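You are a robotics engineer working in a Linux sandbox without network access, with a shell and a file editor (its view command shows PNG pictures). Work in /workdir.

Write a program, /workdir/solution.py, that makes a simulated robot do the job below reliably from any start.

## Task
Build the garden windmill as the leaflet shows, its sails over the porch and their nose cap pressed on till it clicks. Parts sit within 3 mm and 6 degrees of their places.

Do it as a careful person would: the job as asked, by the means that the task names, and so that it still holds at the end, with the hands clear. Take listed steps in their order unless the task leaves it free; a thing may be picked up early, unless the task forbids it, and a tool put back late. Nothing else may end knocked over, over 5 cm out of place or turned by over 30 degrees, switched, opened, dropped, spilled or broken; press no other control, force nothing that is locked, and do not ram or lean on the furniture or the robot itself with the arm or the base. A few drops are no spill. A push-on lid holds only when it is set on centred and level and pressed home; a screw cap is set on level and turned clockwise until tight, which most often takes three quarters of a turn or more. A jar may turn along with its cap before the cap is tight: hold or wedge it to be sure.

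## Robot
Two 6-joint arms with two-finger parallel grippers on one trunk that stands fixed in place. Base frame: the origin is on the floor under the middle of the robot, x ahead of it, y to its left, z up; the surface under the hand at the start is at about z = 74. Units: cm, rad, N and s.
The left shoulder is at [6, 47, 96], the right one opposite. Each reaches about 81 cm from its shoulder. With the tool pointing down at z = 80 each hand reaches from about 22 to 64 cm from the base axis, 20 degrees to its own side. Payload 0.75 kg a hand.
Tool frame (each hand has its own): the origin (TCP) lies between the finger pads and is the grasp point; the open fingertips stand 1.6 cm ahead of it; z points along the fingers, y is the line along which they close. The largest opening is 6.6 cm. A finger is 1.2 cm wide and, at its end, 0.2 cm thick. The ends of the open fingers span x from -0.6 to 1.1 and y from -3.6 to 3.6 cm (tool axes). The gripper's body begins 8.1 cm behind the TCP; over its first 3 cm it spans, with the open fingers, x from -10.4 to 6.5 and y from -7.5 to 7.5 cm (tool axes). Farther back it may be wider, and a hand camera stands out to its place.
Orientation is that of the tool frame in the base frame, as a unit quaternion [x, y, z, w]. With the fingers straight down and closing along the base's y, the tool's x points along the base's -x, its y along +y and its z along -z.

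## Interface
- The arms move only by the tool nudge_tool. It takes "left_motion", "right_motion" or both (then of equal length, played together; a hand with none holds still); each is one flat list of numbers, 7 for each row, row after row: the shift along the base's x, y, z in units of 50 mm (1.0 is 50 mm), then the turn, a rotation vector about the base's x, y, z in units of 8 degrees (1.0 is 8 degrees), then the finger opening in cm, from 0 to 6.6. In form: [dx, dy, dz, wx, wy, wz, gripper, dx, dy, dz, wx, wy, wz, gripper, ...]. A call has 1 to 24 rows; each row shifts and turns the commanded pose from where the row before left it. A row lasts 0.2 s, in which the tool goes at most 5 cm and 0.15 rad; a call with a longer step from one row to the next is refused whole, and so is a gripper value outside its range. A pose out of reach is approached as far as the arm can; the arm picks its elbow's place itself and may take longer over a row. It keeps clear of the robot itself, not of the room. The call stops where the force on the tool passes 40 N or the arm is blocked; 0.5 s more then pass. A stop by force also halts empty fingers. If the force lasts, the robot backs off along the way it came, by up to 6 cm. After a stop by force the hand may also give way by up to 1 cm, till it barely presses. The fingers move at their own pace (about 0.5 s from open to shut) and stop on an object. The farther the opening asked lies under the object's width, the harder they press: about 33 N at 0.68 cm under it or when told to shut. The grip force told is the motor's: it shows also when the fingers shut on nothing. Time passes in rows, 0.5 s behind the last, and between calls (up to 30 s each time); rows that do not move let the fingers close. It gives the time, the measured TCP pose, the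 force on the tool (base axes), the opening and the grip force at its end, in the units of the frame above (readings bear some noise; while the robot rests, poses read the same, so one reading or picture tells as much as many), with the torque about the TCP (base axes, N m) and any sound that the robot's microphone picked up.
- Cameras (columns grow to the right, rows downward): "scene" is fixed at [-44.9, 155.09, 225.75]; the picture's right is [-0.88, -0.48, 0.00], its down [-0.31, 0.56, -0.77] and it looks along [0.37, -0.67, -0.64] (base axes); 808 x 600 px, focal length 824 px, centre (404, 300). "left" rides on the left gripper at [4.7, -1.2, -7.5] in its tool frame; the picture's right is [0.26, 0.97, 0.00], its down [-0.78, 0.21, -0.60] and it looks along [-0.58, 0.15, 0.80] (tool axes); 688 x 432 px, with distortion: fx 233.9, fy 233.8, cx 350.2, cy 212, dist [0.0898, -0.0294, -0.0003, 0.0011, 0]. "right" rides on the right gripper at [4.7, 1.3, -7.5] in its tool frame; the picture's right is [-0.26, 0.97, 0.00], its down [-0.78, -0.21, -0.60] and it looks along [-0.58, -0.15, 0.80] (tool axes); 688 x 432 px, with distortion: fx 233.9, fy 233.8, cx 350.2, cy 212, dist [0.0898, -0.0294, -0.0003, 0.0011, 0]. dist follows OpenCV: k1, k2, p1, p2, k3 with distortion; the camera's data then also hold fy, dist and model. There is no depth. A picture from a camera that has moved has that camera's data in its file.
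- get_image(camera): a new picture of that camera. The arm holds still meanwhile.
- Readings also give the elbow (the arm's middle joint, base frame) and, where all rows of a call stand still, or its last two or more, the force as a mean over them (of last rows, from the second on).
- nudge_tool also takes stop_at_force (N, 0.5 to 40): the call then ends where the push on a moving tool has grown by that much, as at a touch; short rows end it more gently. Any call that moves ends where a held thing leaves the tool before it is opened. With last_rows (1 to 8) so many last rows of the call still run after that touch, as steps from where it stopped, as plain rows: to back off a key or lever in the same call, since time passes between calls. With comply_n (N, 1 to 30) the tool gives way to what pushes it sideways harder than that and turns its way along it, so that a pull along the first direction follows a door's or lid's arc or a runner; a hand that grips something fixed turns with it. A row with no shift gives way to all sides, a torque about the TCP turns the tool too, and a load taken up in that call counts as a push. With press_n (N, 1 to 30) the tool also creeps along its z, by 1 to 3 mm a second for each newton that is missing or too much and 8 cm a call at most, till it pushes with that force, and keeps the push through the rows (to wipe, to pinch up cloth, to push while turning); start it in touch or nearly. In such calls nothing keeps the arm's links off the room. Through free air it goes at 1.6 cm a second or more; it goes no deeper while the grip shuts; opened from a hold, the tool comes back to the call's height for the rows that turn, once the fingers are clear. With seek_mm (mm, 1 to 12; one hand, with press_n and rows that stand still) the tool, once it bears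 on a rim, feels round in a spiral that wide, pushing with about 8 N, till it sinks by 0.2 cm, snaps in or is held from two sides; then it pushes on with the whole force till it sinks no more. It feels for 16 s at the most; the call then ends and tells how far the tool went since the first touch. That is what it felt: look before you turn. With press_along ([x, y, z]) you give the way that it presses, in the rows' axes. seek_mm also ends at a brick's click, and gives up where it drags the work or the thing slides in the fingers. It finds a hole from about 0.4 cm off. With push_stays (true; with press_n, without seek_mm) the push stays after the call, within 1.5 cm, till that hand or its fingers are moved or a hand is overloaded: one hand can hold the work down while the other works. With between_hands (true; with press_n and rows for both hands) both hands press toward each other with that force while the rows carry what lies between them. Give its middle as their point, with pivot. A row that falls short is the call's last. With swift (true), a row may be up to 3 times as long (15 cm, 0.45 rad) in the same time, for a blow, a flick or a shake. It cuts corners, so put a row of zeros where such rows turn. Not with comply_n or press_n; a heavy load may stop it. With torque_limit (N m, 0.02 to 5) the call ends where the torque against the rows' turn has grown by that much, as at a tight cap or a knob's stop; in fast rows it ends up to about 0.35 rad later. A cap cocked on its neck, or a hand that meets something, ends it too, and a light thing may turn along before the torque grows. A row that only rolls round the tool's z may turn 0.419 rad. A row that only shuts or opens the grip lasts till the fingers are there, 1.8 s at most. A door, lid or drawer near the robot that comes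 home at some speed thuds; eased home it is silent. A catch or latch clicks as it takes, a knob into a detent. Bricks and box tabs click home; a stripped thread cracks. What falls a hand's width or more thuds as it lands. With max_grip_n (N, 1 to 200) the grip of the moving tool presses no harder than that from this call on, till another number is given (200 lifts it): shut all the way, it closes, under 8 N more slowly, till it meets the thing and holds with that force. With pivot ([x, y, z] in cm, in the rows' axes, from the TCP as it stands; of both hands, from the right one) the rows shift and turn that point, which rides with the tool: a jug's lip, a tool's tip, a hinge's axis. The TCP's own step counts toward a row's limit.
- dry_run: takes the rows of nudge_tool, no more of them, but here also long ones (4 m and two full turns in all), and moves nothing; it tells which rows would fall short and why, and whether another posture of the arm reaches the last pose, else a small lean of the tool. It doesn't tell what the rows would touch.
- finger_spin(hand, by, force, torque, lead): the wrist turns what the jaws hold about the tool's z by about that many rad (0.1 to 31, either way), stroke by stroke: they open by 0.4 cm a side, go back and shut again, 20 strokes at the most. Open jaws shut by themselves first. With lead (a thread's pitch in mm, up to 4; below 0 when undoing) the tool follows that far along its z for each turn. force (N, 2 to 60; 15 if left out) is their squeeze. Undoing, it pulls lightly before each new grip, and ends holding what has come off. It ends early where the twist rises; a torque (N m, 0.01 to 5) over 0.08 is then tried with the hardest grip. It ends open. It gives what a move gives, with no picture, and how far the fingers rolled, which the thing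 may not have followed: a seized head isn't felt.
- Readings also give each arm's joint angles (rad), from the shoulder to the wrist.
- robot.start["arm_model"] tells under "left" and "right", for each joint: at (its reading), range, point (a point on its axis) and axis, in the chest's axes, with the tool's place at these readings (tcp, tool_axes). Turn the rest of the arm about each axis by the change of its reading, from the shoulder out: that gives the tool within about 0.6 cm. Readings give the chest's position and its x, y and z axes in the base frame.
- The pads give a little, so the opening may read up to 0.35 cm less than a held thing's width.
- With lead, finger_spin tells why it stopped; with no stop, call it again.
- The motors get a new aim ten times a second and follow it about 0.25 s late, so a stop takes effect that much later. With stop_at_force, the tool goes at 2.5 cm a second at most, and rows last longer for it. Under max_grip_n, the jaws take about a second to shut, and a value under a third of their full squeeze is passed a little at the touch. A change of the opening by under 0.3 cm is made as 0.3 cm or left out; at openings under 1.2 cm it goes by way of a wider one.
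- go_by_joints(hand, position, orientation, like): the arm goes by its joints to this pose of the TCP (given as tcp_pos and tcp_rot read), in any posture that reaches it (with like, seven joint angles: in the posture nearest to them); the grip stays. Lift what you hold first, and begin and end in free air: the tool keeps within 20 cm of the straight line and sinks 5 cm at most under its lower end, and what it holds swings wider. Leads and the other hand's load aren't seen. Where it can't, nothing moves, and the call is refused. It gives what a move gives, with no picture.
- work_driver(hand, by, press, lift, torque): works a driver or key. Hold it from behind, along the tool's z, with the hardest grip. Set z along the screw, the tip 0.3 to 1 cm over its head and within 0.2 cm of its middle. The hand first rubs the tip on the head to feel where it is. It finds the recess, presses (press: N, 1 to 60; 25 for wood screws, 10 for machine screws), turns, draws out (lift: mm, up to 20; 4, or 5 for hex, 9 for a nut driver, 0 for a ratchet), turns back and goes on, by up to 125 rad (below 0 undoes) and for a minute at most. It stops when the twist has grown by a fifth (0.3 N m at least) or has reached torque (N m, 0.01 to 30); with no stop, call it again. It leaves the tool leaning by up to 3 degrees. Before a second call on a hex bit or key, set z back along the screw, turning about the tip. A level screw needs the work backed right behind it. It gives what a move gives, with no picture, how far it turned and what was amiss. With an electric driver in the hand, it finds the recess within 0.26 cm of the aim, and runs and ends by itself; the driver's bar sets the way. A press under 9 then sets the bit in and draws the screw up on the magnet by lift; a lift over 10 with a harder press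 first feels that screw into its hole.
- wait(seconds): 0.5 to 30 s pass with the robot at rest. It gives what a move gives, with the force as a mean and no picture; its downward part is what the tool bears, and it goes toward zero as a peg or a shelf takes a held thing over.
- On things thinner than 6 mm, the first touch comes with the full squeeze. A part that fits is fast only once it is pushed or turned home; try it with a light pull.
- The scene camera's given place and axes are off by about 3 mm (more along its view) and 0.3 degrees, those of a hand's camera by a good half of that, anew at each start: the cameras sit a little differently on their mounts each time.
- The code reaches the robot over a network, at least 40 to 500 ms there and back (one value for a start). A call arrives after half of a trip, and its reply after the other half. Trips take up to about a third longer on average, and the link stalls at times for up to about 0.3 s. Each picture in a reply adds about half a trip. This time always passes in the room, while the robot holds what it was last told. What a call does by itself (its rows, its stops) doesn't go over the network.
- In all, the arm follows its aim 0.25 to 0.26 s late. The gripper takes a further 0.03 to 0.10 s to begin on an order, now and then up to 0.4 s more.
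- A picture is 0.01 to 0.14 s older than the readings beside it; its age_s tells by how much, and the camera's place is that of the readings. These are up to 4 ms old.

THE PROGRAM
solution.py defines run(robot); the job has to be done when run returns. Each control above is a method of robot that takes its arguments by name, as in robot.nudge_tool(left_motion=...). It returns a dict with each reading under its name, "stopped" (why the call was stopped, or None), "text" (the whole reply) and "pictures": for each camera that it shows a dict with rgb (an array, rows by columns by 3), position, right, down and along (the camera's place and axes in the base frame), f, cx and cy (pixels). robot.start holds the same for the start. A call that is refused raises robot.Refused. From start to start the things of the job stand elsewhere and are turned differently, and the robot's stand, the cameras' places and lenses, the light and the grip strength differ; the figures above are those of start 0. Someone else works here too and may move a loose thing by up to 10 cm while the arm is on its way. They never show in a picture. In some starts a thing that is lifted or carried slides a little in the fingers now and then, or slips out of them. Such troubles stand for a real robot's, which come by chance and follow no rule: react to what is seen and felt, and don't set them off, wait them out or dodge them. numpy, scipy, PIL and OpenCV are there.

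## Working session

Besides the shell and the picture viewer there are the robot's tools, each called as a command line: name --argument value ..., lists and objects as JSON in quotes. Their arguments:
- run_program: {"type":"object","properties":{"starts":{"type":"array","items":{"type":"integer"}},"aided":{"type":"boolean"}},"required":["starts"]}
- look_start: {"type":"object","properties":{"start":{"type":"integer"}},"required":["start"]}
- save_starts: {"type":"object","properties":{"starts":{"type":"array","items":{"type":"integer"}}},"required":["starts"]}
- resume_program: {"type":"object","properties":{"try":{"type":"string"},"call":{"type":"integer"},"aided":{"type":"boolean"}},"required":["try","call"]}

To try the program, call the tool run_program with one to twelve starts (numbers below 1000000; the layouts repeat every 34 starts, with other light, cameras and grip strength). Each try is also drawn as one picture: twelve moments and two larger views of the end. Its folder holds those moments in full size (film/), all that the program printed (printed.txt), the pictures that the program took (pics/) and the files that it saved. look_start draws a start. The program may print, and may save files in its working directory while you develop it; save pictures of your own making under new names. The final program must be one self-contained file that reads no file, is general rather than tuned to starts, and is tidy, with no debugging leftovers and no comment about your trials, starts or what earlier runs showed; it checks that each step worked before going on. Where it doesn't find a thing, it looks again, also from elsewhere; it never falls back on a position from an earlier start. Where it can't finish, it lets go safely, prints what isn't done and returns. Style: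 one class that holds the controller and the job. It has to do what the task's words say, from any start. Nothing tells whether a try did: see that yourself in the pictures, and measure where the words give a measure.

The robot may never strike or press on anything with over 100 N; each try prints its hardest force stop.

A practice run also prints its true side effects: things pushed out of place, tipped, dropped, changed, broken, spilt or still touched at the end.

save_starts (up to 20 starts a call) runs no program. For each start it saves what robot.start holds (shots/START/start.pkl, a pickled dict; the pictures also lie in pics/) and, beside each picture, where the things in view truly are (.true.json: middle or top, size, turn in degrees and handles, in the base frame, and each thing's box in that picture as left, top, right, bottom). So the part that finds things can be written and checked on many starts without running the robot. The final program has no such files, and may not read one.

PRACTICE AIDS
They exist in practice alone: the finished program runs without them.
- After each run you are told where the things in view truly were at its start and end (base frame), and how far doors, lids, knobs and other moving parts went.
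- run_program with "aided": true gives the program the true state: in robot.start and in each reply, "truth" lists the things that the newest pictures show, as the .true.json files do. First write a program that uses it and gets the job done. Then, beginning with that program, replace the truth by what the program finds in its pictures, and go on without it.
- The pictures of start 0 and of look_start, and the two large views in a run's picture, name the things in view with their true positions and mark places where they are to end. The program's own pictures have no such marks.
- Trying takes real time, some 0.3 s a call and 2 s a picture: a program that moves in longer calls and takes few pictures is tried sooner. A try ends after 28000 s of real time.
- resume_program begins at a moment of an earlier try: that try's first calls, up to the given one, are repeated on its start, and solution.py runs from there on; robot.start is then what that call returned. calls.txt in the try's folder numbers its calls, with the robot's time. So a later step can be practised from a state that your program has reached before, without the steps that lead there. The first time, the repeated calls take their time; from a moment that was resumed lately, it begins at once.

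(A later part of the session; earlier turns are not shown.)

```bash
cd /workdir && cat src/e_belief.py dev/lib.py dev/det.py dev/base.py
```

```text
# ---------------------------------------------------------------- the job

RAILINGS = [f"railing {k + 1}" for k in range(8)]
STOREYS = ["large", "medium", "small"]
SAILS = ["cream", "red"]
FIXTURES = ["rack", "block", "leaflet"]
STEPS = ["porch", "deck"] + RAILINGS + STOREYS + ["floor", "shaft", "roof", "cream", "red", "finial", "nose"]
SEATS = dict(
    porch=("foot", move(0, -5.77, 1.2)), deck=("foot", move(z=5.8)), large=("deck", move(z=1.8)),
    medium=("large", move(z=4.4)), small=("medium", move(z=4.2)), floor=("small", move(z=4.0)),
    shaft=("floor", move(0, 2.85, 2.6) @ spin(X, np.pi / 2)), roof=("floor", move(z=1.8)),
    cream=("shaft", move(z=7.6)), red=("shaft", upright(0, 0, 8.8, np.pi / 2)),
    finial=("roof", move(z=3.05)), nose=("shaft", move(z=10.0)))
LOOKALIKES = dict(foot=4, deck=2, porch=2, floor=2, roof=2, large=2, medium=2, small=2)
SLOTS = [spin(Z, k * np.pi / 4) @ move(0, -7.7, 0.9) for k in range(8)]

ARM_DOUBTS = dict(base=(0.35, 0.35, 0.35, 0.007, 0.007, 0.007), offsets=(0.015, 0.015, 0.015, 0.045, 0.04, 0.045),
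                  mount=(0.17, 0.17, 0.35, 0.003, 0.003, 0.003), sway=(0.025, 0.025, 0.025, 0.002, 0.002, 0.002))
ON_TABLE = (1.5, 1.5, 0.02, 0.002, 0.002, 0.2)


class Windmill:
    """The controller and the job."""

    def __init__(self, robot):
        self.robot = robot
        self.random = np.random.default_rng(0)
        self.parts, self.arms, self.outline = {}, {}, None
        names = [(hand, kind) for hand in HANDS for kind in ARM_DOUBTS] + ["foot"] + STEPS + FIXTURES
        self.slots = {name: slice(6 * k, 6 * k + 6) for k, name in enumerate(names)}
        self.doubt = np.zeros((6 * len(names), 6 * len(names)))
        for hand in HANDS:
            joints = np.delete(robot.start["arm_model"][hand]["at"], 2) * JOINT_SIGNS[hand]
            mount = inv(SHOULDERS[hand] @ joint_frames(joints)[-1]) @ camera_pose(robot.start["pictures"][hand])
            self.arms[hand] = Bag(base=SHOULDERS[hand], offsets=np.zeros(6), mount=mount, sway=np.eye(4),
                                  told_mount=mount, joints=joints, aim=joints, opening=WIDEST, width=WIDEST, load=None)
        self.doubt_arms()

    # ------------------------------------------------------------ what is believed to be where

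    def doubt_arms(self):
        for hand in HANDS:
            for kind, spread in ARM_DOUBTS.items():
                self.tie((hand, kind), np.diag(np.square(spread)))

    def tie(self, name, noise, source=None):
        """Makes the error of a state that of `source`, a linear map of all errors, plus noise."""
        slot = self.slots[name]
        source = np.zeros((6, len(self.doubt))) if source is None else source
        shared = source @ self.doubt
        self.doubt[slot], self.doubt[:, slot] = shared, shared.T
        self.doubt[slot, slot] = shared @ source.T + noise

    def loosen(self, name, spread, axes=np.eye(4)):
        """Allows that a part has moved by about this much, in axes given from its own."""
        root = adjoint(axes) * spread
        self.doubt[self.slots[name], self.slots[name]] += root @ root.T

    def enter(self, name, pose, spread, on=None, axes=np.eye(4)):
        """Takes a part to be at this pose, resting on another part or else on the table."""
        source = adjoint(inv(pose) @ self.pose_of(on)) @ self.part_motion(on) if on else None
        self.parts[name] = Bag(model=MODELS[name.split()[0]], pose=pose, hand=None, on=on, seated=False)
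        self.tie(name, 0, source)
        self.loosen(name, spread, axes)

    def set_down(self, name, pose, spread):
        """Takes a part to rest at about this pose, on the table or on a pair of sails that lies there."""
        corners = apply(pose, MODELS[name.split()[0]].corners)
        sole = corners[corners[:, Z] < corners[:, Z].min() + 0.05]
        on, level = None, TABLE
        for sails in SAILS if name in ("finial", "nose") else ():
            for height in (0.35, 0.55, 1.2) if sails in self.parts else ():
                probe = apply(inv(self.pose_of(sails)), [(*sole.mean(0)[:2], TABLE + height - 0.1)])
                if distance_to(MODELS[sails].bulk, probe) < 0.05:
                    on, level = sails, TABLE + height
        axes = inv(pose) @ move(*sole.mean(0))
        self.enter(name, shifted(pose, (level - sole[:, Z].min()) * UP),
                   (spread, spread, 0.15 if on else 0.02, 0.002, 0.002, 0.08), axes=axes)
        self.parts[name].on = on

    def set_joints(self, hand, joints):
        """Notes a new posture; the part of the arm's error that depends on posture fades with the change."""
        arm, slot = self.arms[hand], self.slots[hand, "sway"]
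        kept = np.exp(-length(joints - arm.joints) / 0.6)
        arm.joints, arm.sway = joints, twist(kept * untwist(arm.sway))
        self.tie((hand, "sway"), (1 - kept ** 2) * np.diag(np.square(ARM_DOUBTS["sway"])),
                 kept * np.eye(len(self.doubt))[slot])

    def tool(self, hand, joints=None):
        arm = self.arms[hand]
        return arm.base @ joint_frames((arm.joints if joints is None else joints) + arm.offsets)[-1] @ arm.sway

    def camera(self, hand, joints=None):
        return self.tool(hand, joints) @ self.arms[hand].mount

    def joints_for(self, hand, tool):
        arm = self.arms[hand]
        return solve_joints(inv(arm.base) @ tool @ inv(arm.sway)) - arm.offsets

    def pose_of(self, name):
        """A part's pose in the base frame; that of a held part is kept from the hand's camera."""
        part = self.parts[name]
        return self.camera(part.hand) @ part.pose if part.hand else part.pose

    def hand_motion(self, hand, pose):
        """How all errors move a pose that rides with the hand's camera, in that pose's axes."""
        arm, motion, into = self.arms[hand], np.zeros((6, len(self.doubt))), inv(pose)
        for kind, axes in (("base", arm.base), ("sway", self.tool(hand)), ("mount", self.camera(hand))):
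            motion[:, self.slots[hand, kind]] = adjoint(into @ axes)
        motion[:, self.slots[hand, "offsets"]] = np.transpose(
            [adjoint(into @ arm.base @ axes)[:, 3 + axis]
             for axes, axis in zip(joint_frames(arm.joints + arm.offsets), JOINT_AXES)])
        return motion

    def part_motion(self, name):
        """How all errors move a part, in its own axes."""
        hand = self.parts[name].hand
        motion = self.hand_motion(hand, self.pose_of(name)) if hand else np.zeros((6, len(self.doubt)))
        motion[:, self.slots[name]] = np.eye(6)
        return motion

    def correct(self, motion, information, pull):
        """The Kalman update for evidence about the twist that `motion` maps the errors to."""
        shared = self.doubt @ motion.T
        gain = shared @ inv(np.eye(len(motion)) + information @ motion @ shared)
        self.doubt -= gain @ information @ shared.T
        self.doubt = (self.doubt + self.doubt.T) / 2
        steps = (gain @ pull).reshape(-1, 6)
        for name, step, change in zip(self.slots, steps, twist(steps)):
            if name in self.parts:
                self.parts[name].pose = self.parts[name].pose @ change
            elif isinstance(name, tuple):
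                arm, kind = vars(self.arms[name[0]]), name[1]
                arm[kind] = arm[kind] + step if kind == "offsets" else arm[kind] @ change

    # ------------------------------------------------------------ seeing

    def snap(self, hand):
        """A new picture from a hand's camera, with the fingers masked."""
        arm = self.arms[hand]
        view = develop(self.robot.get_image(camera=hand)["pictures"][hand])
        self.set_joints(hand, solve_joints(inv(SHOULDERS[hand]) @ view.pose @ inv(arm.told_mount)))
        view.hand, view.joints, view.pose = hand, arm.joints, self.camera(hand)
        for corners in (FINGER, KNUCKLE):
            for jaw in np.split(jaw_points(corners, arm.width), 2):
                blank_out(view, view.free, apply(inv(arm.mount), jaw), 5)
        return view

    def recall(self, view):
        """Puts the belief about an arm into the posture in which it took this picture."""
        self.set_joints(view.hand, view.joints)
        view.pose = self.camera(view.hand)

    def scene(self, view, name, pose):
        """A part at this pose and, behind it in the list, the parts that may overlap it in the picture."""
        into = inv(view.pose)
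        bodies = [(self.parts[name].model if name in self.parts else MODELS[name], into @ pose)]
        bodies += [(part.model, into @ self.pose_of(other)) for other, part in self.parts.items() if other != name]
        boxes = [project(view, apply(at, thing.corners)) for thing, at in bodies]
        return [body for body, corners in zip(bodies, boxes)
                if (corners.min(0) <= boxes[0].max(0)).all() and (corners.max(0) >= boxes[0].min(0)).all()]

    def observe(self, view, name, guess=None):
        """Fits a part to a picture and, if it is found there, learns from it. Gives the fit or None."""
        view.pose, pose = self.camera(view.hand), self.pose_of(name)
        motion = self.part_motion(name) - self.hand_motion(view.hand, pose)
        noise = self.fit_noise(view, self.parts[name].model, pose)
        spread = motion @ self.doubt @ motion.T + noise
        if guess is None:
            fit = fit_body(view, self.scene(view, name, pose), spread, self.random)
        else:
            fit = fit_body(view, [(self.parts[name].model, guess)], 100 * noise, self.random)
            fit.pull += fit.information @ untwist(inv(pose) @ view.pose @ guess)
        if fit:
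            fit.found = fit.quality > 0.22
            if fit.found:
                damping = inv(np.eye(6) + fit.information @ noise)
                self.correct(motion, damping @ fit.information, damping @ fit.pull)
        return fit

    @staticmethod
    def fit_noise(view, thing, pose):
        """The error that a fit keeps however many edges it has, from blur and flaws of the model."""
        middle = (thing.low + thing.high) / 2
        sight = place_of(inv(pose) @ view.pose) - middle
        across = 0.004 + 0.1 * length(sight) / view.f
        noise = np.diag(np.repeat([across ** 2, (0.001 + 0.7 * across / thing.radius) ** 2], 3))
        noise[:3, :3] += np.outer(sight, sight) * (0.7 * across / thing.radius) ** 2
        return adjoint(move(*middle)) @ noise @ adjoint(move(*middle)).T

    def mark_claimed(self, views, but=(), under=()):
        """Marks what known parts account for; those named as `under` count as ground to stand on."""
        for view in views:
            view.pose, view.unclaimed, view.ground = self.camera(view.hand, view.joints), view.free.copy(), view.wood.copy()
            for name, part in self.parts.items():
                mask = np.ones_like(view.free) if name in (*but, *under) else view.unclaimed
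                for corners, _ in part.model.bulk.shapes:
                    blank_out(view, mask, apply(inv(view.pose) @ self.pose_of(name), corners), 1)
                for paint in np.unique(part.model.paints, axis=0) if name in under else ():
                    like = likeness(view, view.tone[mask == 0], paint, np.float32(1))
                    view.ground[mask == 0] = np.maximum(view.ground[mask == 0], like)

    def on_table(self, points, margin=0.5):
        if self.outline is None:
            return ahead(points)
        return (points[..., :2] @ self.outline[:, :2].T + self.outline[:, 2]).max(-1) < -margin

    def locate(self, views, name, rests=(np.eye(4),), slack=1.0):
        """The best place for a thing by colours and edges, or None if there is no good one."""
        thing, best = MODELS[name] if name in MODELS else self.parts[name].model, None
        for rest in rests:
            for found in search(views, thing, rest, self.random, self.on_table):
                root = adjoint(inv(rest)) * (0.3, 0.3, 0.15, 0.01, 0.01, 0.02 + 0.2 / thing.radius) * slack
                fits = [fit_body(view, self.scene(view, name, found.pose), root @ root.T, self.random)
                        for view in found.views if found.score > -0.1]
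                found.fits = [fit for fit in fits if fit]
                if found.fits:
                    found.quality = sum(fit.weights.sum() for fit in found.fits) / (20 + sum(len(fit.weights) for fit in found.fits))
                    found.merit = found.quality + 0.5 * found.score
                    self.trace("cand", name, place_of(found.pose)[:2], yaw_of(found.pose) / DEG, found.score, found.quality)
                    if found.merit > (best.merit if best else 0.1):
                        best = found
        if best:
            best.pose = best.pose @ twist(max(best.fits, key=lambda fit: fit.quality * fit.weights.sum()).step)
        return best

    def learn_from(self, views, names):
        for view in views:
            self.recall(view)
            for name in names:
                self.observe(view, name)

    def face_right_way(self, views, name, turns):
        """Turns the belief about a nearly symmetric part the way the colours say; gives how clearly they do."""
        ways, misses = spin(Z, np.arange(turns) * 2 * np.pi / (turns * self.parts[name].model.turns)), 0
        for view in views:
            view.pose = self.camera(view.hand, view.joints)
            (thing, pose), *others = self.scene(view, name, self.pose_of(name))
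            misses += mismatches(view, [[(thing, pose @ way)] + others for way in ways], apply(pose, thing.corners))
        self.relabel(name, ways[misses.argmin()])
        return np.diff(np.sort(misses))[0]

    def relabel(self, name, turn):
        """Gives a part new axes, as where a turn leaves it the same."""
        self.parts[name].pose = self.parts[name].pose @ turn
        self.tie(name, 0, adjoint(inv(turn)) @ np.eye(len(self.doubt))[self.slots[name]])

    def anchor_cameras(self, views):
        """Finds the foot with each hand's camera, which sets the arms' geometry roughly right."""
        self.mark_claimed(views)
        sightings = []
        for hand in HANDS:
            finds = [self.locate([view], "foot", slack=3) for view in views if view.hand == hand]
            found = max(filter(None, finds), key=lambda found: found.merit * len(found.fits[0].weights) ** 0.3)
            sightings.append((found.views[0], inv(found.views[0].pose) @ found.pose))
        pose = sightings[0][0].pose @ sightings[0][1]
        for _ in range(2):
            self.doubt_arms()
            self.enter("foot", upright(*place_of(pose)[:2], TABLE, yaw_of(pose)), np.multiply(ON_TABLE, (4, 4, 1, 1, 1, 1)))
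            for view, seen in sightings:
                self.recall(view)
                quarters = round((yaw_of(pose) - yaw_of(view.pose @ seen)) / (np.pi / 2))
                self.observe(view, "foot", seen @ spin(Z, quarters * np.pi / 2))
            self.learn_from(views, ["foot"])
            pose = self.pose_of("foot")
        self.mark_claimed(views)
        self.outline = table_outline(views)

    def discover(self, views, name):
        """Looks for a thing in the pictures and enters it, with whatever it carries."""
        self.mark_claimed(views, under=SAILS if name in ("finial", "nose") else ())
        found = self.locate(views, "full " + name if name in ("rack", "block") else name,
                            slack=6 if name == "leaflet" else 1.5)
        if found:
            self.set_down(name, upright(*place_of(found.pose)[:2], TABLE, yaw_of(found.pose)), 3 if name == "leaflet" else 0.3)
            if name in LOOKALIKES:
                self.face_right_way(found.views, name, LOOKALIKES[name])
            carried = dict(rack=dict(zip(RAILINGS, RACK_PLACES)), block=dict(shaft=move(z=0.6))).get(name, {})
            for other, seat in carried.items():
                self.enter(other, self.pose_of(name) @ seat, (0.05, 0.03, 0.02, 0.01, 0.005, 0.01), on=name)
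            self.learn_from(found.views, [name, *carried])
            return found

    def trace(self, *what):
        pass

import os
os.environ.setdefault('OPENBLAS_NUM_THREADS','1')
import glob,pickle,time,sys,json
exec(compile(''.join(open(f).read() for f in sorted(glob.glob('/workdir/src/*.py'))),'/workdir/tmp/all.py','exec'))
open('/workdir/tmp/all.py','w').write(''.join(open(f).read() for f in sorted(glob.glob('/workdir/src/*.py'))))
np.set_printoptions(precision=2,suppress=True,linewidth=200)
def sdir(s): return glob.glob(f'/workdir/runs/01[567]_start{s}')[0]
def sheet(ims,cols,size,name='/workdir/tmp/a.png'):
    out=[]
    for im in ims:
        s=min(size[0]/im.shape[1],size[1]/im.shape[0]); im=cv2.resize(im,None,fx=s,fy=s,interpolation=cv2.INTER_AREA)
        out.append(cv2.copyMakeBorder(im,0,max(0,size[1]-im.shape[0]),0,max(0,size[0]-im.shape[1]),0)[:size[1],:size[0]])
    while len(out)%cols: out.append(np.zeros_like(out[0]))
    cv2.imwrite(name,np.vstack([np.hstack(out[i:i+cols]) for i in range(0,len(out),cols)]))
def draw(rgb,pts,box=None,scale=2,label=''):
    """pts: list of (pixels, weights)"""
    if box is None: box=np.array([0,0,rgb.shape[1],rgb.shape[0]])
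    box=np.array(box)
    im=cv2.resize(rgb[box[1]:box[3],box[0]:box[2],::-1],None,fx=scale,fy=scale,interpolation=cv2.INTER_CUBIC)
    for uv,w in pts:
        for i,p in enumerate((uv-box[:2]+.5)*scale-.5):
            cv2.circle(im,tuple(int(round(v*16)) for v in p),16,(255,255,0) if w is None or w[i]>0.25 else (255,0,255),-1,cv2.LINE_AA,4)
    cv2.putText(im,label,(4,18),0,.6,(0,255,0),2)
    return im
TRUE={'windmill foot':'foot','porch':'porch','stage deck':'deck','white railing':'railing','large thatched storey':'large','medium thatched storey':'medium','small thatched storey':'small','green cap floor':'floor','windshaft':'shaft','cap roof':'roof','cream sail pair':'cream','red sail pair':'red','red finial':'finial','yellow nose cap':'nose','nose cap':'nose'}
class Fake:
    def __init__(s,n):
        s.start=pickle.load(open(f'/workdir/shots/{n}/start.pkl','rb')); s.k={'left':0,'right':0}; s.n=n; s.truth={}
    def get_image(s,camera):
        r=pickle.load(open(f'{sdir(s.n)}/{camera}{s.k[camera]}.pkl','rb')); s.k[camera]+=1
        for t in r['truth']:
            s.truth[TRUE.get(t['name'],t['name'])]=upright(*t['centre'][:2],t['foot_top_z'][0],t['yaw']*DEG)
            if t['name'] not in TRUE: s.other=t
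        return r
def overlay(w,v,scale=2,box=None,label='',names=None):
    pts=[]; v.pose=w.camera(v.hand,v.joints)
    for n in names or w.parts:
        e=visible_edges(v,w.scene(v,n,w.pose_of(n)))
        if len(e.pixels)>3: pts.append((e.pixels,edge_strength(v,e,1)[0].max(1)))
    return draw(v.rgb,pts,box,scale,label)
from lib import *
args=[a for a in sys.argv[1:] if a.isdigit()]; show=[a for a in sys.argv[1:] if not a.isdigit()]
ims=[]; M={}; out={}
for s in map(int,args) if args else range(34):
    t=time.time(); r=Fake(s); w=Windmill(r); views=[w.snap(h) for i in range(6) for h in HANDS]
    w.trace=lambda *a: a[1].split()[-1] in show and print('  ',s,a[1],np.hstack(a[2:]))
    w.anchor_cameras(views); bad=[]
    for n in ['red','leaflet','deck','rack','cream','floor','large','medium','small','roof','block','porch','finial','nose']:
        f=w.discover(views,n)
        if not f: bad.append('no '+n)
        else: M.setdefault(n,[]).append((f.merit,f.score,f.quality,s))
    w.learn_from(views,[n for n in w.parts if n!='leaflet'])
    for n,k in LOOKALIKES.items():
        if n in w.parts: M.setdefault('flip '+n,[]).append((w.face_right_way(views,n,k),0,0,s))
    for n,p in r.truth.items():
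        if n in w.parts:
            d=place_of(w.pose_of(n))-place_of(p); a=wrap(yaw_of(w.pose_of(n))-yaw_of(p),2*np.pi/MODELS[n].turns)/DEG
            if length(d)>1.9 or (abs(a)>4 and MODELS[n].turns<9): bad.append(f'{n} {d.round(1)} {a:.0f}')
    if bad: print(s,round(time.time()-t,1),bad)
    out[s]=({n:(w.pose_of(n),w.parts[n].on) for n in w.parts},w.outline)
    if args: ims+=[overlay(w,views[k],1,label=str(s))[:340] for k in (2,3,9)]
for n,m in M.items():
    m=np.array(sorted(m))
    if n in 'leaflet rack roof block porch finial nose': print('%-10s'%n,'median',np.median(m,0)[:3],'worst',*m[:3])
if ims: sheet(ims,3,(660,330))
else: pickle.dump(out,open('/workdir/tmp/layouts.pkl','wb'))
import numpy as np, pickle
from scipy.spatial.transform import Rotation as Rot
import cv2
np.set_printoptions(precision=3,suppress=True,linewidth=200)
def rx(a): c,s=np.cos(a),np.sin(a); return np.array([[1,0,0],[0,c,-s],[0,s,c]])
def ry(a): c,s=np.cos(a),np.sin(a); return np.array([[c,0,s],[0,1,0],[-s,0,c]])
def rz(a): c,s=np.cos(a),np.sin(a); return np.array([[c,-s,0],[s,c,0],[0,0,1]])
SH={'left':np.array([6,47,96.]),'right':np.array([6,-47,96.])}
SG={'left':np.array([-1,1,1,-1,1,-1.]),'right':np.ones(6)}
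def tool(head=0,pitch=0,roll=0):
    return rz(np.radians(head))@ry(np.pi-np.radians(pitch))@rz(np.radians(roll))
def fk(h,q):
    A=rz(q[0])@ry(q[1]); B=A@ry(q[2]); R=B@rz(q[3])@ry(q[4])@rz(q[5])
    return SH[h]+A@[5.955,0,30]+B@[0,0,30]+19.97*R[:,2],R
def wrap(a): return (a+np.pi)%(2*np.pi)-np.pi
def ik(h,p,R):
    w=np.array(p)-19.97*R[:,2]-SH[h]
    q0=np.arctan2(w[1],w[0]); r=np.hypot(w[0],w[1]); D=np.hypot(r,w[2])
    L1=np.hypot(30,5.955); b=np.arctan2(5.955,30)
    c=(D*D-L1*L1-900)/(2*L1*30)
    if abs(c)>1: return None
    e=np.arccos(c); q3=e+b
    q1=np.arctan2(r,w[2])-np.arctan2(30*np.sin(e),L1+30*np.cos(e))-b
    M=(rz(q0)@ry(q1+q3)).T@R
    q5=np.arccos(np.clip(M[2,2],-1,1)); q4=np.arctan2(M[1,2],M[0,2]); q6=np.arctan2(M[2,1],-M[2,0])
    if abs(q4)>np.pi/2+0.3: q4,q5,q6=wrap(q4+np.pi),-q5,wrap(q6+np.pi)
    return np.array([q0,q1,q3,q4,q5,q6])
def az(h,p): return np.degrees(np.arctan2(p[1]-SH[h][1],p[0]-SH[h][0]))
class X:
    def __init__(s,robot):
        s.r=robot; s.last=robot.start
        s.c={h:np.delete(robot.start['arm_model'][h]['at'],2)*SG[h] for h in ('left','right')}
        s.g={'left':6.6,'right':6.6}
        s.log=[]
    def pose(s,h):
        return np.array(s.last[h+'_tcp_pos']),Rot.from_quat(s.last[h+'_tcp_rot']).as_matrix()
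    def q(s,h): return np.delete(s.last[h+'_joint angles'],2)*SG[h]
    def send(s,h,qs,**kw):
        rows=[];p0,R0=fk(h,s.c[h])
        for q in qs:
            p,R=fk(h,q)
            rows.append(list((p-p0)/5)+list(np.degrees(Rot.from_matrix(R@R0.T).as_rotvec())/8)+[s.g[h]]); p0,R0=p,R
        for i in range(0,len(rows),24):
            s.last=s.r.nudge_tool(**{h+'_motion':[float(x) for r in rows[i:i+24] for x in r]},**kw)
            s.note()
        s.c[h]=np.array(qs[-1])
        s.log.append((h,s.c[h].copy(),s.q(h),{k:v for k,v in s.last.items() if k!='pictures'}))
    def note(s):
        for l in s.last['text'].split('\n'):
            if not l.startswith(('time','left_','right_','chest','left joints','right joints')): print('NOTE',l)
    def joints(s,h,q,step=3,**kw):
        (p0,R0),(p,R)=fk(h,s.c[h]),fk(h,q)
        n=int(max(1,np.ceil(max(np.linalg.norm(p-p0)/step,Rot.from_matrix(R@R0.T).magnitude()/0.1,np.abs(q-s.c[h]).max()/0.08))))
        s.send(h,[s.c[h]+(q-s.c[h])*(i+1)/n for i in range(n)],**kw)
    def pic(s,c,name):
        r=s.r.get_image(camera=c)
        r=dict(r); r['read']={k:v for k,v in s.last.items() if k not in('pictures',)}; r['cmd']={h:s.c[h].copy() for h in s.c}
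        pickle.dump(r,open(name+'.pkl','wb'))
        cv2.imwrite(name+'.png',r['pictures'][c]['rgb'][:,:,::-1])
        return r
CAM={'left':(np.array([4.7,-1.2,-7.5]),np.array([[0.2588,0.9659,0],[-0.7765,0.2081,-0.5948],[-0.5745,0.1539,0.8039]]).T),
     'right':(np.array([4.7,1.3,-7.5]),np.array([[-0.2588,0.9659,0],[-0.7765,-0.2081,-0.5948],[-0.5745,-0.1539,0.8039]]).T)}
def view(h,t,R,dist,up=15):
    c,C=CAM[h]
    d=C@np.array([0,-np.sin(np.radians(up)),np.cos(np.radians(up))])
    return np.array(t)-R@(c+dist*d)
def sync(x,h,p):
    R=tool(az(h,p),0)
    x.last=x.r.go_by_joints(hand=h,position=list(p),orientation=list(Rot.from_matrix(R).as_quat())); x.c[h]=ik(h,p,R)
def go(x,h,q,n=2):
    x.joints(h,q-np.array([0,0.03,0,0,0,0]))
    for i in range(n):
        e=q-x.q(h)
        if np.abs(e).max()<0.01: break
        x.joints(h,x.c[h]+np.clip(e,-.06,.06))
def ok(q): return q is not None and 0.45<q[2]<2.5 and abs(q[4])>0.25 and abs(q[5])<2.95
```

View /workdir/start0/pics/000_scene.png

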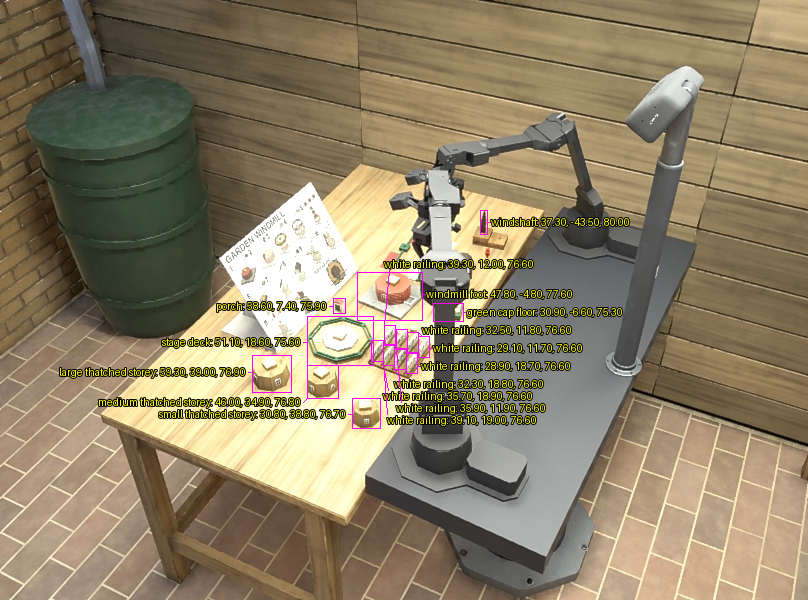

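```bash
cd /workdir && ls runs/ runs/011_start0 runs/008_start0 | head -150; cat dev/mont.py; ls tmp
```

```text
runs/:
003_start0
004_start0
005_start0
006_start0
006_start1
007_start3
008_start0
010_start0
011_start0
012_start0
013_start1
014_start1
015_start0
015_start1
015_start10
015_start11
015_start2
015_start3
015_start4
015_start5
015_start6
015_start7
015_start8
015_start9
016_start12
016_start13
016_start14
016_start15
016_start16
016_start17
016_start18
016_start19
016_start20
016_start21
016_start22
017_start23
017_start24
017_start25
017_start26
017_start27
017_start28
017_start29
017_start30
017_start31
017_start32
017_start33
018_start1
019_start1
019_start2
019_start4

runs/008_start0:
calls.txt
deck0.pkl
deck0.png
deck4.pkl
deck4.png
deck5.pkl
deck5.png
deck6.pkl
deck6.png
deck7.pkl
deck7.png
film
film.png
floor0.pkl
floor0.png
floor1.pkl
floor1.png
floor2.pkl
floor2.png
floor3.pkl
floor3.png
floor4.pkl
floor4.png
floor5.pkl
floor5.png
foot0.pkl
foot0.png
foot1.pkl
foot1.png
foot2.pkl
foot2.png
foot3.pkl
foot3.png
foot4.pkl
foot4.png
foot5.pkl
foot5.png
foot6.pkl
foot6.png
large0.pkl
large0.png
large4.pkl
large4.png
large5.pkl
large5.png
large6.pkl
large6.png
lfoot0.pkl
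lfoot0.png
lfoot2.pkl
lfoot2.png
lfoot3.pkl
lfoot3.png
lfoot4.pkl
lfoot4.png
lfoot5.pkl
lfoot5.png
lfoot6.pkl
lfoot6.png
log.pkl
medium0.pkl
medium0.png
medium1.pkl
medium1.png
medium2.pkl
medium2.png
medium3.pkl
medium3.png
medium4.pkl
medium4.png
medium5.pkl
medium5.png
nose0.pkl
nose0.png
nose1.pkl
nose1.png
nose2.pkl
nose2.png
pics
porch0.pkl
porch0.png
porch1.pkl
porch1.png
porch2.pkl
porch2.png
porch3.pkl
porch3.png
porch4.pkl
porch4.png
printed.txt
rack0.pkl
rack0.png
rack1.pkl
rack1.png
rack2.pkl
rack2.png
rack3.pkl
import cv2,numpy as np,sys,glob
# mont.py out cols scale [crop x0,y0,x1,y1 | -] files...
out,cols,sc,crop=sys.argv[1],int(sys.argv[2]),float(sys.argv[3]),sys.argv[4]
ims=[]
for f in sys.argv[5:]:
    im=cv2.imread(f)
    if crop!='-':
        a,b,c,d=map(int,crop.split(',')); im=im[b:d,a:c]
    im=cv2.resize(im,None,fx=sc,fy=sc,interpolation=cv2.INTER_CUBIC if sc>1 else cv2.INTER_AREA)
    cv2.putText(im,f.split('/')[-1][:-4],(3,14),0,0.5,(255,0,255),1)
    ims.append(im)
H=max(i.shape[0] for i in ims);W=max(i.shape[1] for i in ims)
ims=[cv2.copyMakeBorder(i,0,H-i.shape[0],0,W-i.shape[1],0) for i in ims]
while len(ims)%cols: ims.append(np.zeros_like(ims[0]))
cv2.imwrite(out,np.vstack([np.hstack(ims[i:i+cols]) for i in range(0,len(ims),cols)]))
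a.png
all.py
all0.png
all12.png
all24.png
b.png
ba.pkl
basd.pkl
cal.pkl
crops.py
exp.py
fit_deck.pkl
fit_floor.pkl
fit_foot.pkl
fit_large.pkl
fit_medium.pkl
fit_porch.pkl
fit_rack.pkl
fit_red.pkl
fit_roof.pkl
fit_small.pkl
fit_white.pkl
kerr_left.pkl
kerr_right.pkl
kin.py
lay.py
layouts.pkl
p.py
s0.png
u.py
```

```bash
cd /workdir && ls runs/011_start0/*.png | xargs -n1 basename | tr '\n' ' '; echo; ls runs/008_start0/*.png | xargs -n1 basename | tr '\n' ' '; echo; for d in 003 004 005 006 007 010 012 013 014; do ls runs/${d}_start*/*.png | xargs -n1 basename | tr '\n' ' '; echo; done
```

```text
deck_a.png deck_b.png deck_c.png deck_u0.png deck_u1.png film.png floor_a.png floor_b.png floor_c.png floor_u0.png floor_u1.png foot_a.png foot_b.png foot_c.png foot_d.png foot_s.png hand0.png hand1.png hand2.png hand3.png nose_a.png nose_b.png nose_c.png nose_u0.png nose_u1.png roof_a.png roof_b.png roof_c.png roof_u0.png roof_u1.png small_a.png small_b.png small_c.png small_u0.png small_u1.png white_a.png white_b.png white_c.png white_u0.png white_u1.png 
deck0.png deck4.png deck5.png deck6.png deck7.png film.png floor0.png floor1.png floor2.png floor3.png floor4.png floor5.png foot0.png foot1.png foot2.png foot3.png foot4.png foot5.png foot6.png large0.png large4.png large5.png large6.png lfoot0.png lfoot2.png lfoot3.png lfoot4.png lfoot5.png lfoot6.png medium0.png medium1.png medium2.png medium3.png medium4.png medium5.png nose0.png nose1.png nose2.png porch0.png porch1.png porch2.png porch3.png porch4.png rack0.png rack1.png rack2.png rack3.png rack4.png rack5.png red0.png red4.png red5.png red6.png roof0.png roof1.png roof2.png roof3.png roof4.png roof5.png roof6.png shaft0.png shaft1.png shaft2.png shaft3.png shaft4.png shaft5.png shaft6.png small0.png small1.png small2.png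 small3.png small4.png small5.png white0.png white1.png white2.png white3.png white4.png white5.png 
film.png leaf0.png leaf1.png leaf2.png leaf3.png leaf4.png leaf5.png leaf6.png leaf7.png leaf8.png leaf9.png part0.png part1.png part2.png part3.png part4.png scene.png 
film.png leaf0.png leaf1.png leaf2.png leaf3.png leaf4.png leaf5.png leaf6.png leaf7.png leaf8.png leaf9.png scene.png 
deck0.png deck1.png deck2.png deck3.png deck4.png film.png fin0.png fin1.png fin2.png floor0.png floor1.png floor2.png floor3.png floor4.png foot0.png foot1.png foot2.png foot3.png foot4.png large0.png large1.png large2.png large3.png large4.png medium0.png medium1.png medium2.png medium3.png medium4.png nose0.png nose1.png nose2.png nose3.png porch0.png porch1.png porch2.png porch3.png rack0.png rack1.png rack2.png rack3.png rack4.png rack5.png rack6.png red0.png red1.png red2.png red3.png red4.png roof0.png roof1.png roof2.png roof3.png roof4.png shaft0.png shaft1.png shaft2.png shaft3.png shaft4.png shaft5.png shaft6.png shaft7.png small0.png small1.png small2.png small3.png small4.png white0.png white1.png white2.png white3.png white4.png 
film.png film.png 
film.png scene.png 
f_left0.5.png f_left0.png f_left1.5.png f_left3.png f_left4.5.png f_left6.6.png f_right0.5.png f_right0.png f_right1.5.png f_right3.png f_right4.5.png f_right6.6.png film.png 
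film.png 
film.png 
film.png 
```

```bash
cd /workdir && python dev/mont.py tmp/a.png 3 0.95 - runs/011_start0/{deck_b,small_b,floor_b,roof_b,white_b,nose_b,roof_u0,white_u0,nose_u0}.png
```

```text
(no output)
```

View /workdir/tmp/a.png

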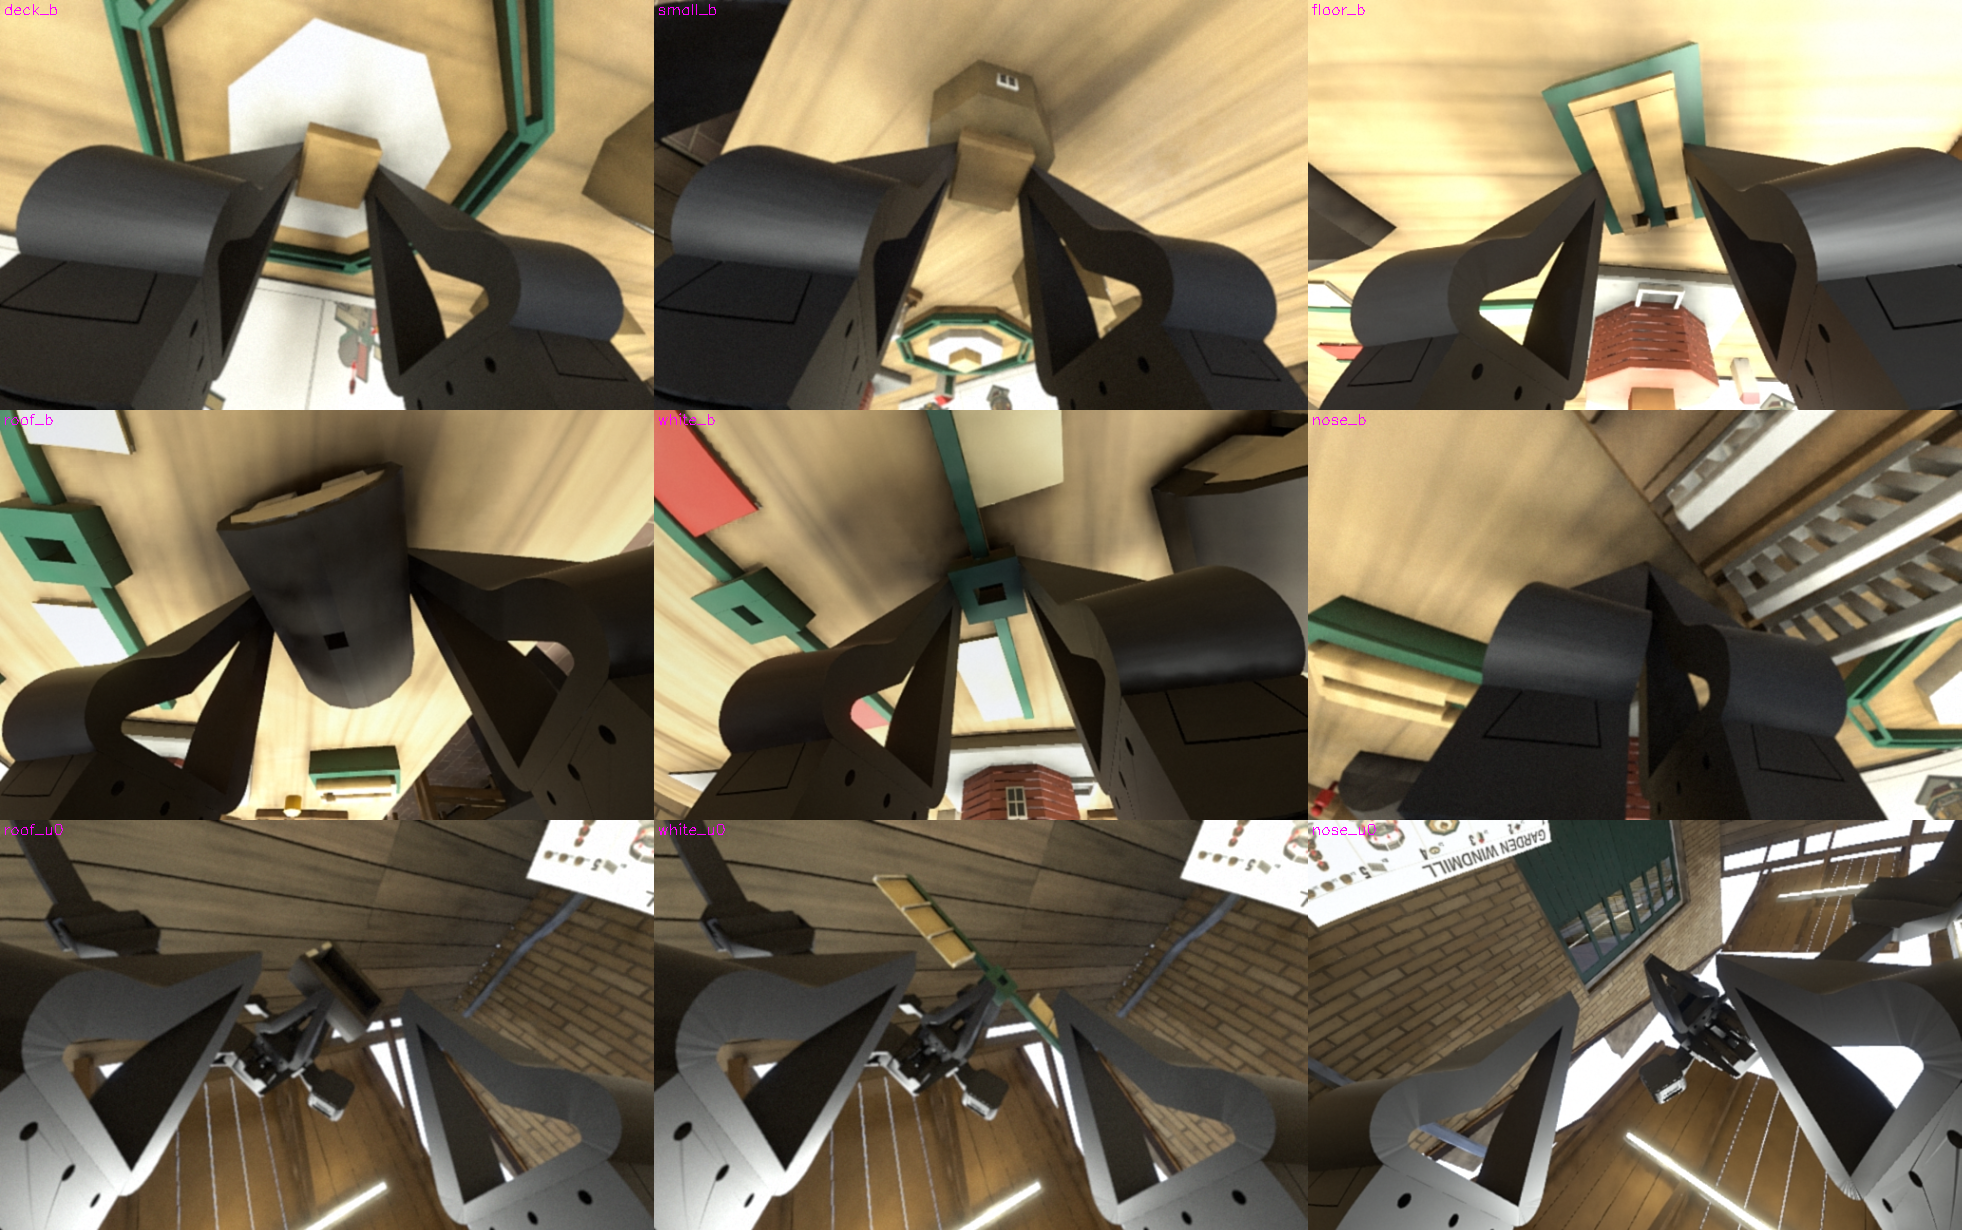

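```bash
cd /workdir && cat tmp/exp.py; tail -40 runs/019_start1/printed.txt | cut -c1-200; head -20 runs/019_start1/calls.txt | cut -c1-200; cat dev/kreg.py | head -30
```

```text
def run(robot):
    x=X(robot); rng=np.random.default_rng(1); log=[]
    def rec(h,kind,d,i): log.append((h,kind,i,d,x.c[h].copy(),x.q(h),x.pose(h)[0],x.last[h+'_wrist_force'],x.last[h+'_moment'],x.last['time']))
    def gj(h,q):
        p,R=fk(h,q)
        x.last=robot.go_by_joints(hand=h,position=[float(v) for v in p],orientation=[float(v) for v in Rot.from_matrix(R).as_quat()],like=[float(v) for v in np.insert(q*SG[h],2,0)])
        x.c[h]=q.copy()
    gj('left',np.array([0,0,1.5,0,1.5,0]))
    for h,s in (('right',1),('left',-1)):
        for i,(q1,q2,q3,q4) in enumerate(((0,1.5,0,1.5),(.3,1.4,.3,1.2),(.7,.8,-.3,1.5),(.9,.6,0,.9),(.6,1.4,1.2,.8),(.3,1.9,2.2,.9),(-.2,2.2,.4,.8),(.5,1.2,-.8,1.1))):
            q=np.array([s*.1,q1,q2,q3,q4,0]); x.joints(h,q)
            try:
                gj(h,q)
                for k in range(2):
                    d=rng.choice([-1,1],6); a=np.array([8,30,18,14,12,14])/1000; c=np.array([0,-24,-8,0,0,0])/1000
                    x.send(h,[q+c-d*a*1.5]*1)
                    for sg in (1,-1,1,-1):
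                        t=q+c+sg*d*a
                        if k: gj(h,t)
                        else: x.send(h,[x.c[h]+(t-x.c[h])*f for f in (.4,.7,1)])
                        rec(h,k,sg*d,i)
            except robot.Refused as e: print(h,i,str(e)[:80])
        x.joints(h,np.array([0,0,1.5,0,1.5,0]))
    pickle.dump(log,open('log.pkl','wb'))
left 1 row 1 steps farther than a row can; nothing moved
left 3 row 1 steps farther than a row can; nothing moved
left 4 row 1 steps farther than a row can; nothing moved
left 7 row 1 steps farther than a row can; nothing moved
1 1.8 s go_by_joints
2 4.8 s nudge_tool
3 5.6 s go_by_joints
4 6.4 s nudge_tool
5 7.6 s nudge_tool
6 8.8 s nudge_tool
7 9.9 s nudge_tool
8 11.1 s nudge_tool
9 11.9 s nudge_tool
10 12.7 s go_by_joints
11 13.6 s go_by_joints
12 14.4 s go_by_joints
13 15.3 s go_by_joints
14 17.1 s nudge_tool
15 17.9 s go_by_joints
16 18.6 s nudge_tool
17 19.8 s nudge_tool
18 21.0 s nudge_tool
19 22.2 s nudge_tool
20 23.3 s nudge_tool
from shapes import *
import base
from scipy.optimize import least_squares
def F(h,q): p,R=base.fk(h,q); return frame(p,R)
def chain(q):
    A=rot_z(q[0]); B=A@rot_y(q[1]); C=B@rot_y(q[2]); D=C@rot_z(q[3]); E=D@rot_y(q[4]); G=E@rot_z(q[5])
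    el=B@[5.955,0,30]; w=el+C@[0,0,30]
    return np.array([[0,0,0],[0,0,0],el,w,w,w]),np.array([A[:,2],B[:,1],C[:,1],D[:,2],E[:,1],G[:,2]]),G
def torque(q):
    P,A,G=chain(q)
    m=[(1,.79,P[2]*.7),(2,.32,P[2]+(P[3]-P[2])*.35),(3,.41,P[2]+(P[3]-P[2])*.85),(5,.75,P[3]+G@[-1.5,0,9.5])]
    return np.array([sum(np.cross(c-P[j],[0,0,-9.81*w])@A[j]/100 for k,w,c in m if k>=j) for j in range(6)])
for h in ('right','left'):
    rows=pickle.load(open(f'/workdir/tmp/kerr_{h}.pkl','rb'))
    print(h,len(rows),np.median([r[4] for r in rows],0))
    for name,use in (('off+mount',range(12)),('+sag',range(18)),('+sag+scale',range(24)),('+sag+lash',list(range(18))+list(range(24,30))),('+sag+base',list(range(18))+list(range(30,36))),('all',range(36))):
        use=list(use)
        sd=np.r_[[.04]*6,[.17]*3,[.003]*3,[.005,.005,.005,.03,.03,.03],[.01]*6,[.01]*6,[.3]*3,[.005]*3]
        def res(x,raw=False):
            p=np.zeros(36);p[use]=x*sd[use]; out=[]
            for n,q,e,M,s,T in rows:
                t=torque(q)
                pred=inverse(F(h,q))@frame(base.SH[h])@twist(p[30:])@frame(-base.SH[h])@F(h,q+p[:6]+p[12:18]*t+p[18:24]*(q-[0,.6,1.4,0,1,0])+p[24:30]*np.tanh(t/.05))@M@twist(p[6:12])
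                d=untwist(frame((0,0,-14))@inverse(pred)@twist(e)@M@frame((0,0,14))); out.append(d)
            out=np.array(out)
            if raw: return out,p
            return np.r_[(out/[.05,.05,.05,.003,.003,.003]).ravel(),x]
        x=least_squares(res,np.zeros(len(use)),loss='soft_l1').x; o,p=res(x,True)
        print('%-11s'%name,'mad',(np.median(np.abs(o),0)*1.48*[10,10,10,57,57,57]).round(2),'rms',(o.std(0)*[10,10,10,57,57,57]).round(2))
        if name in('+sag','all'): print((p.reshape(6,6)*1000).round(1))
```

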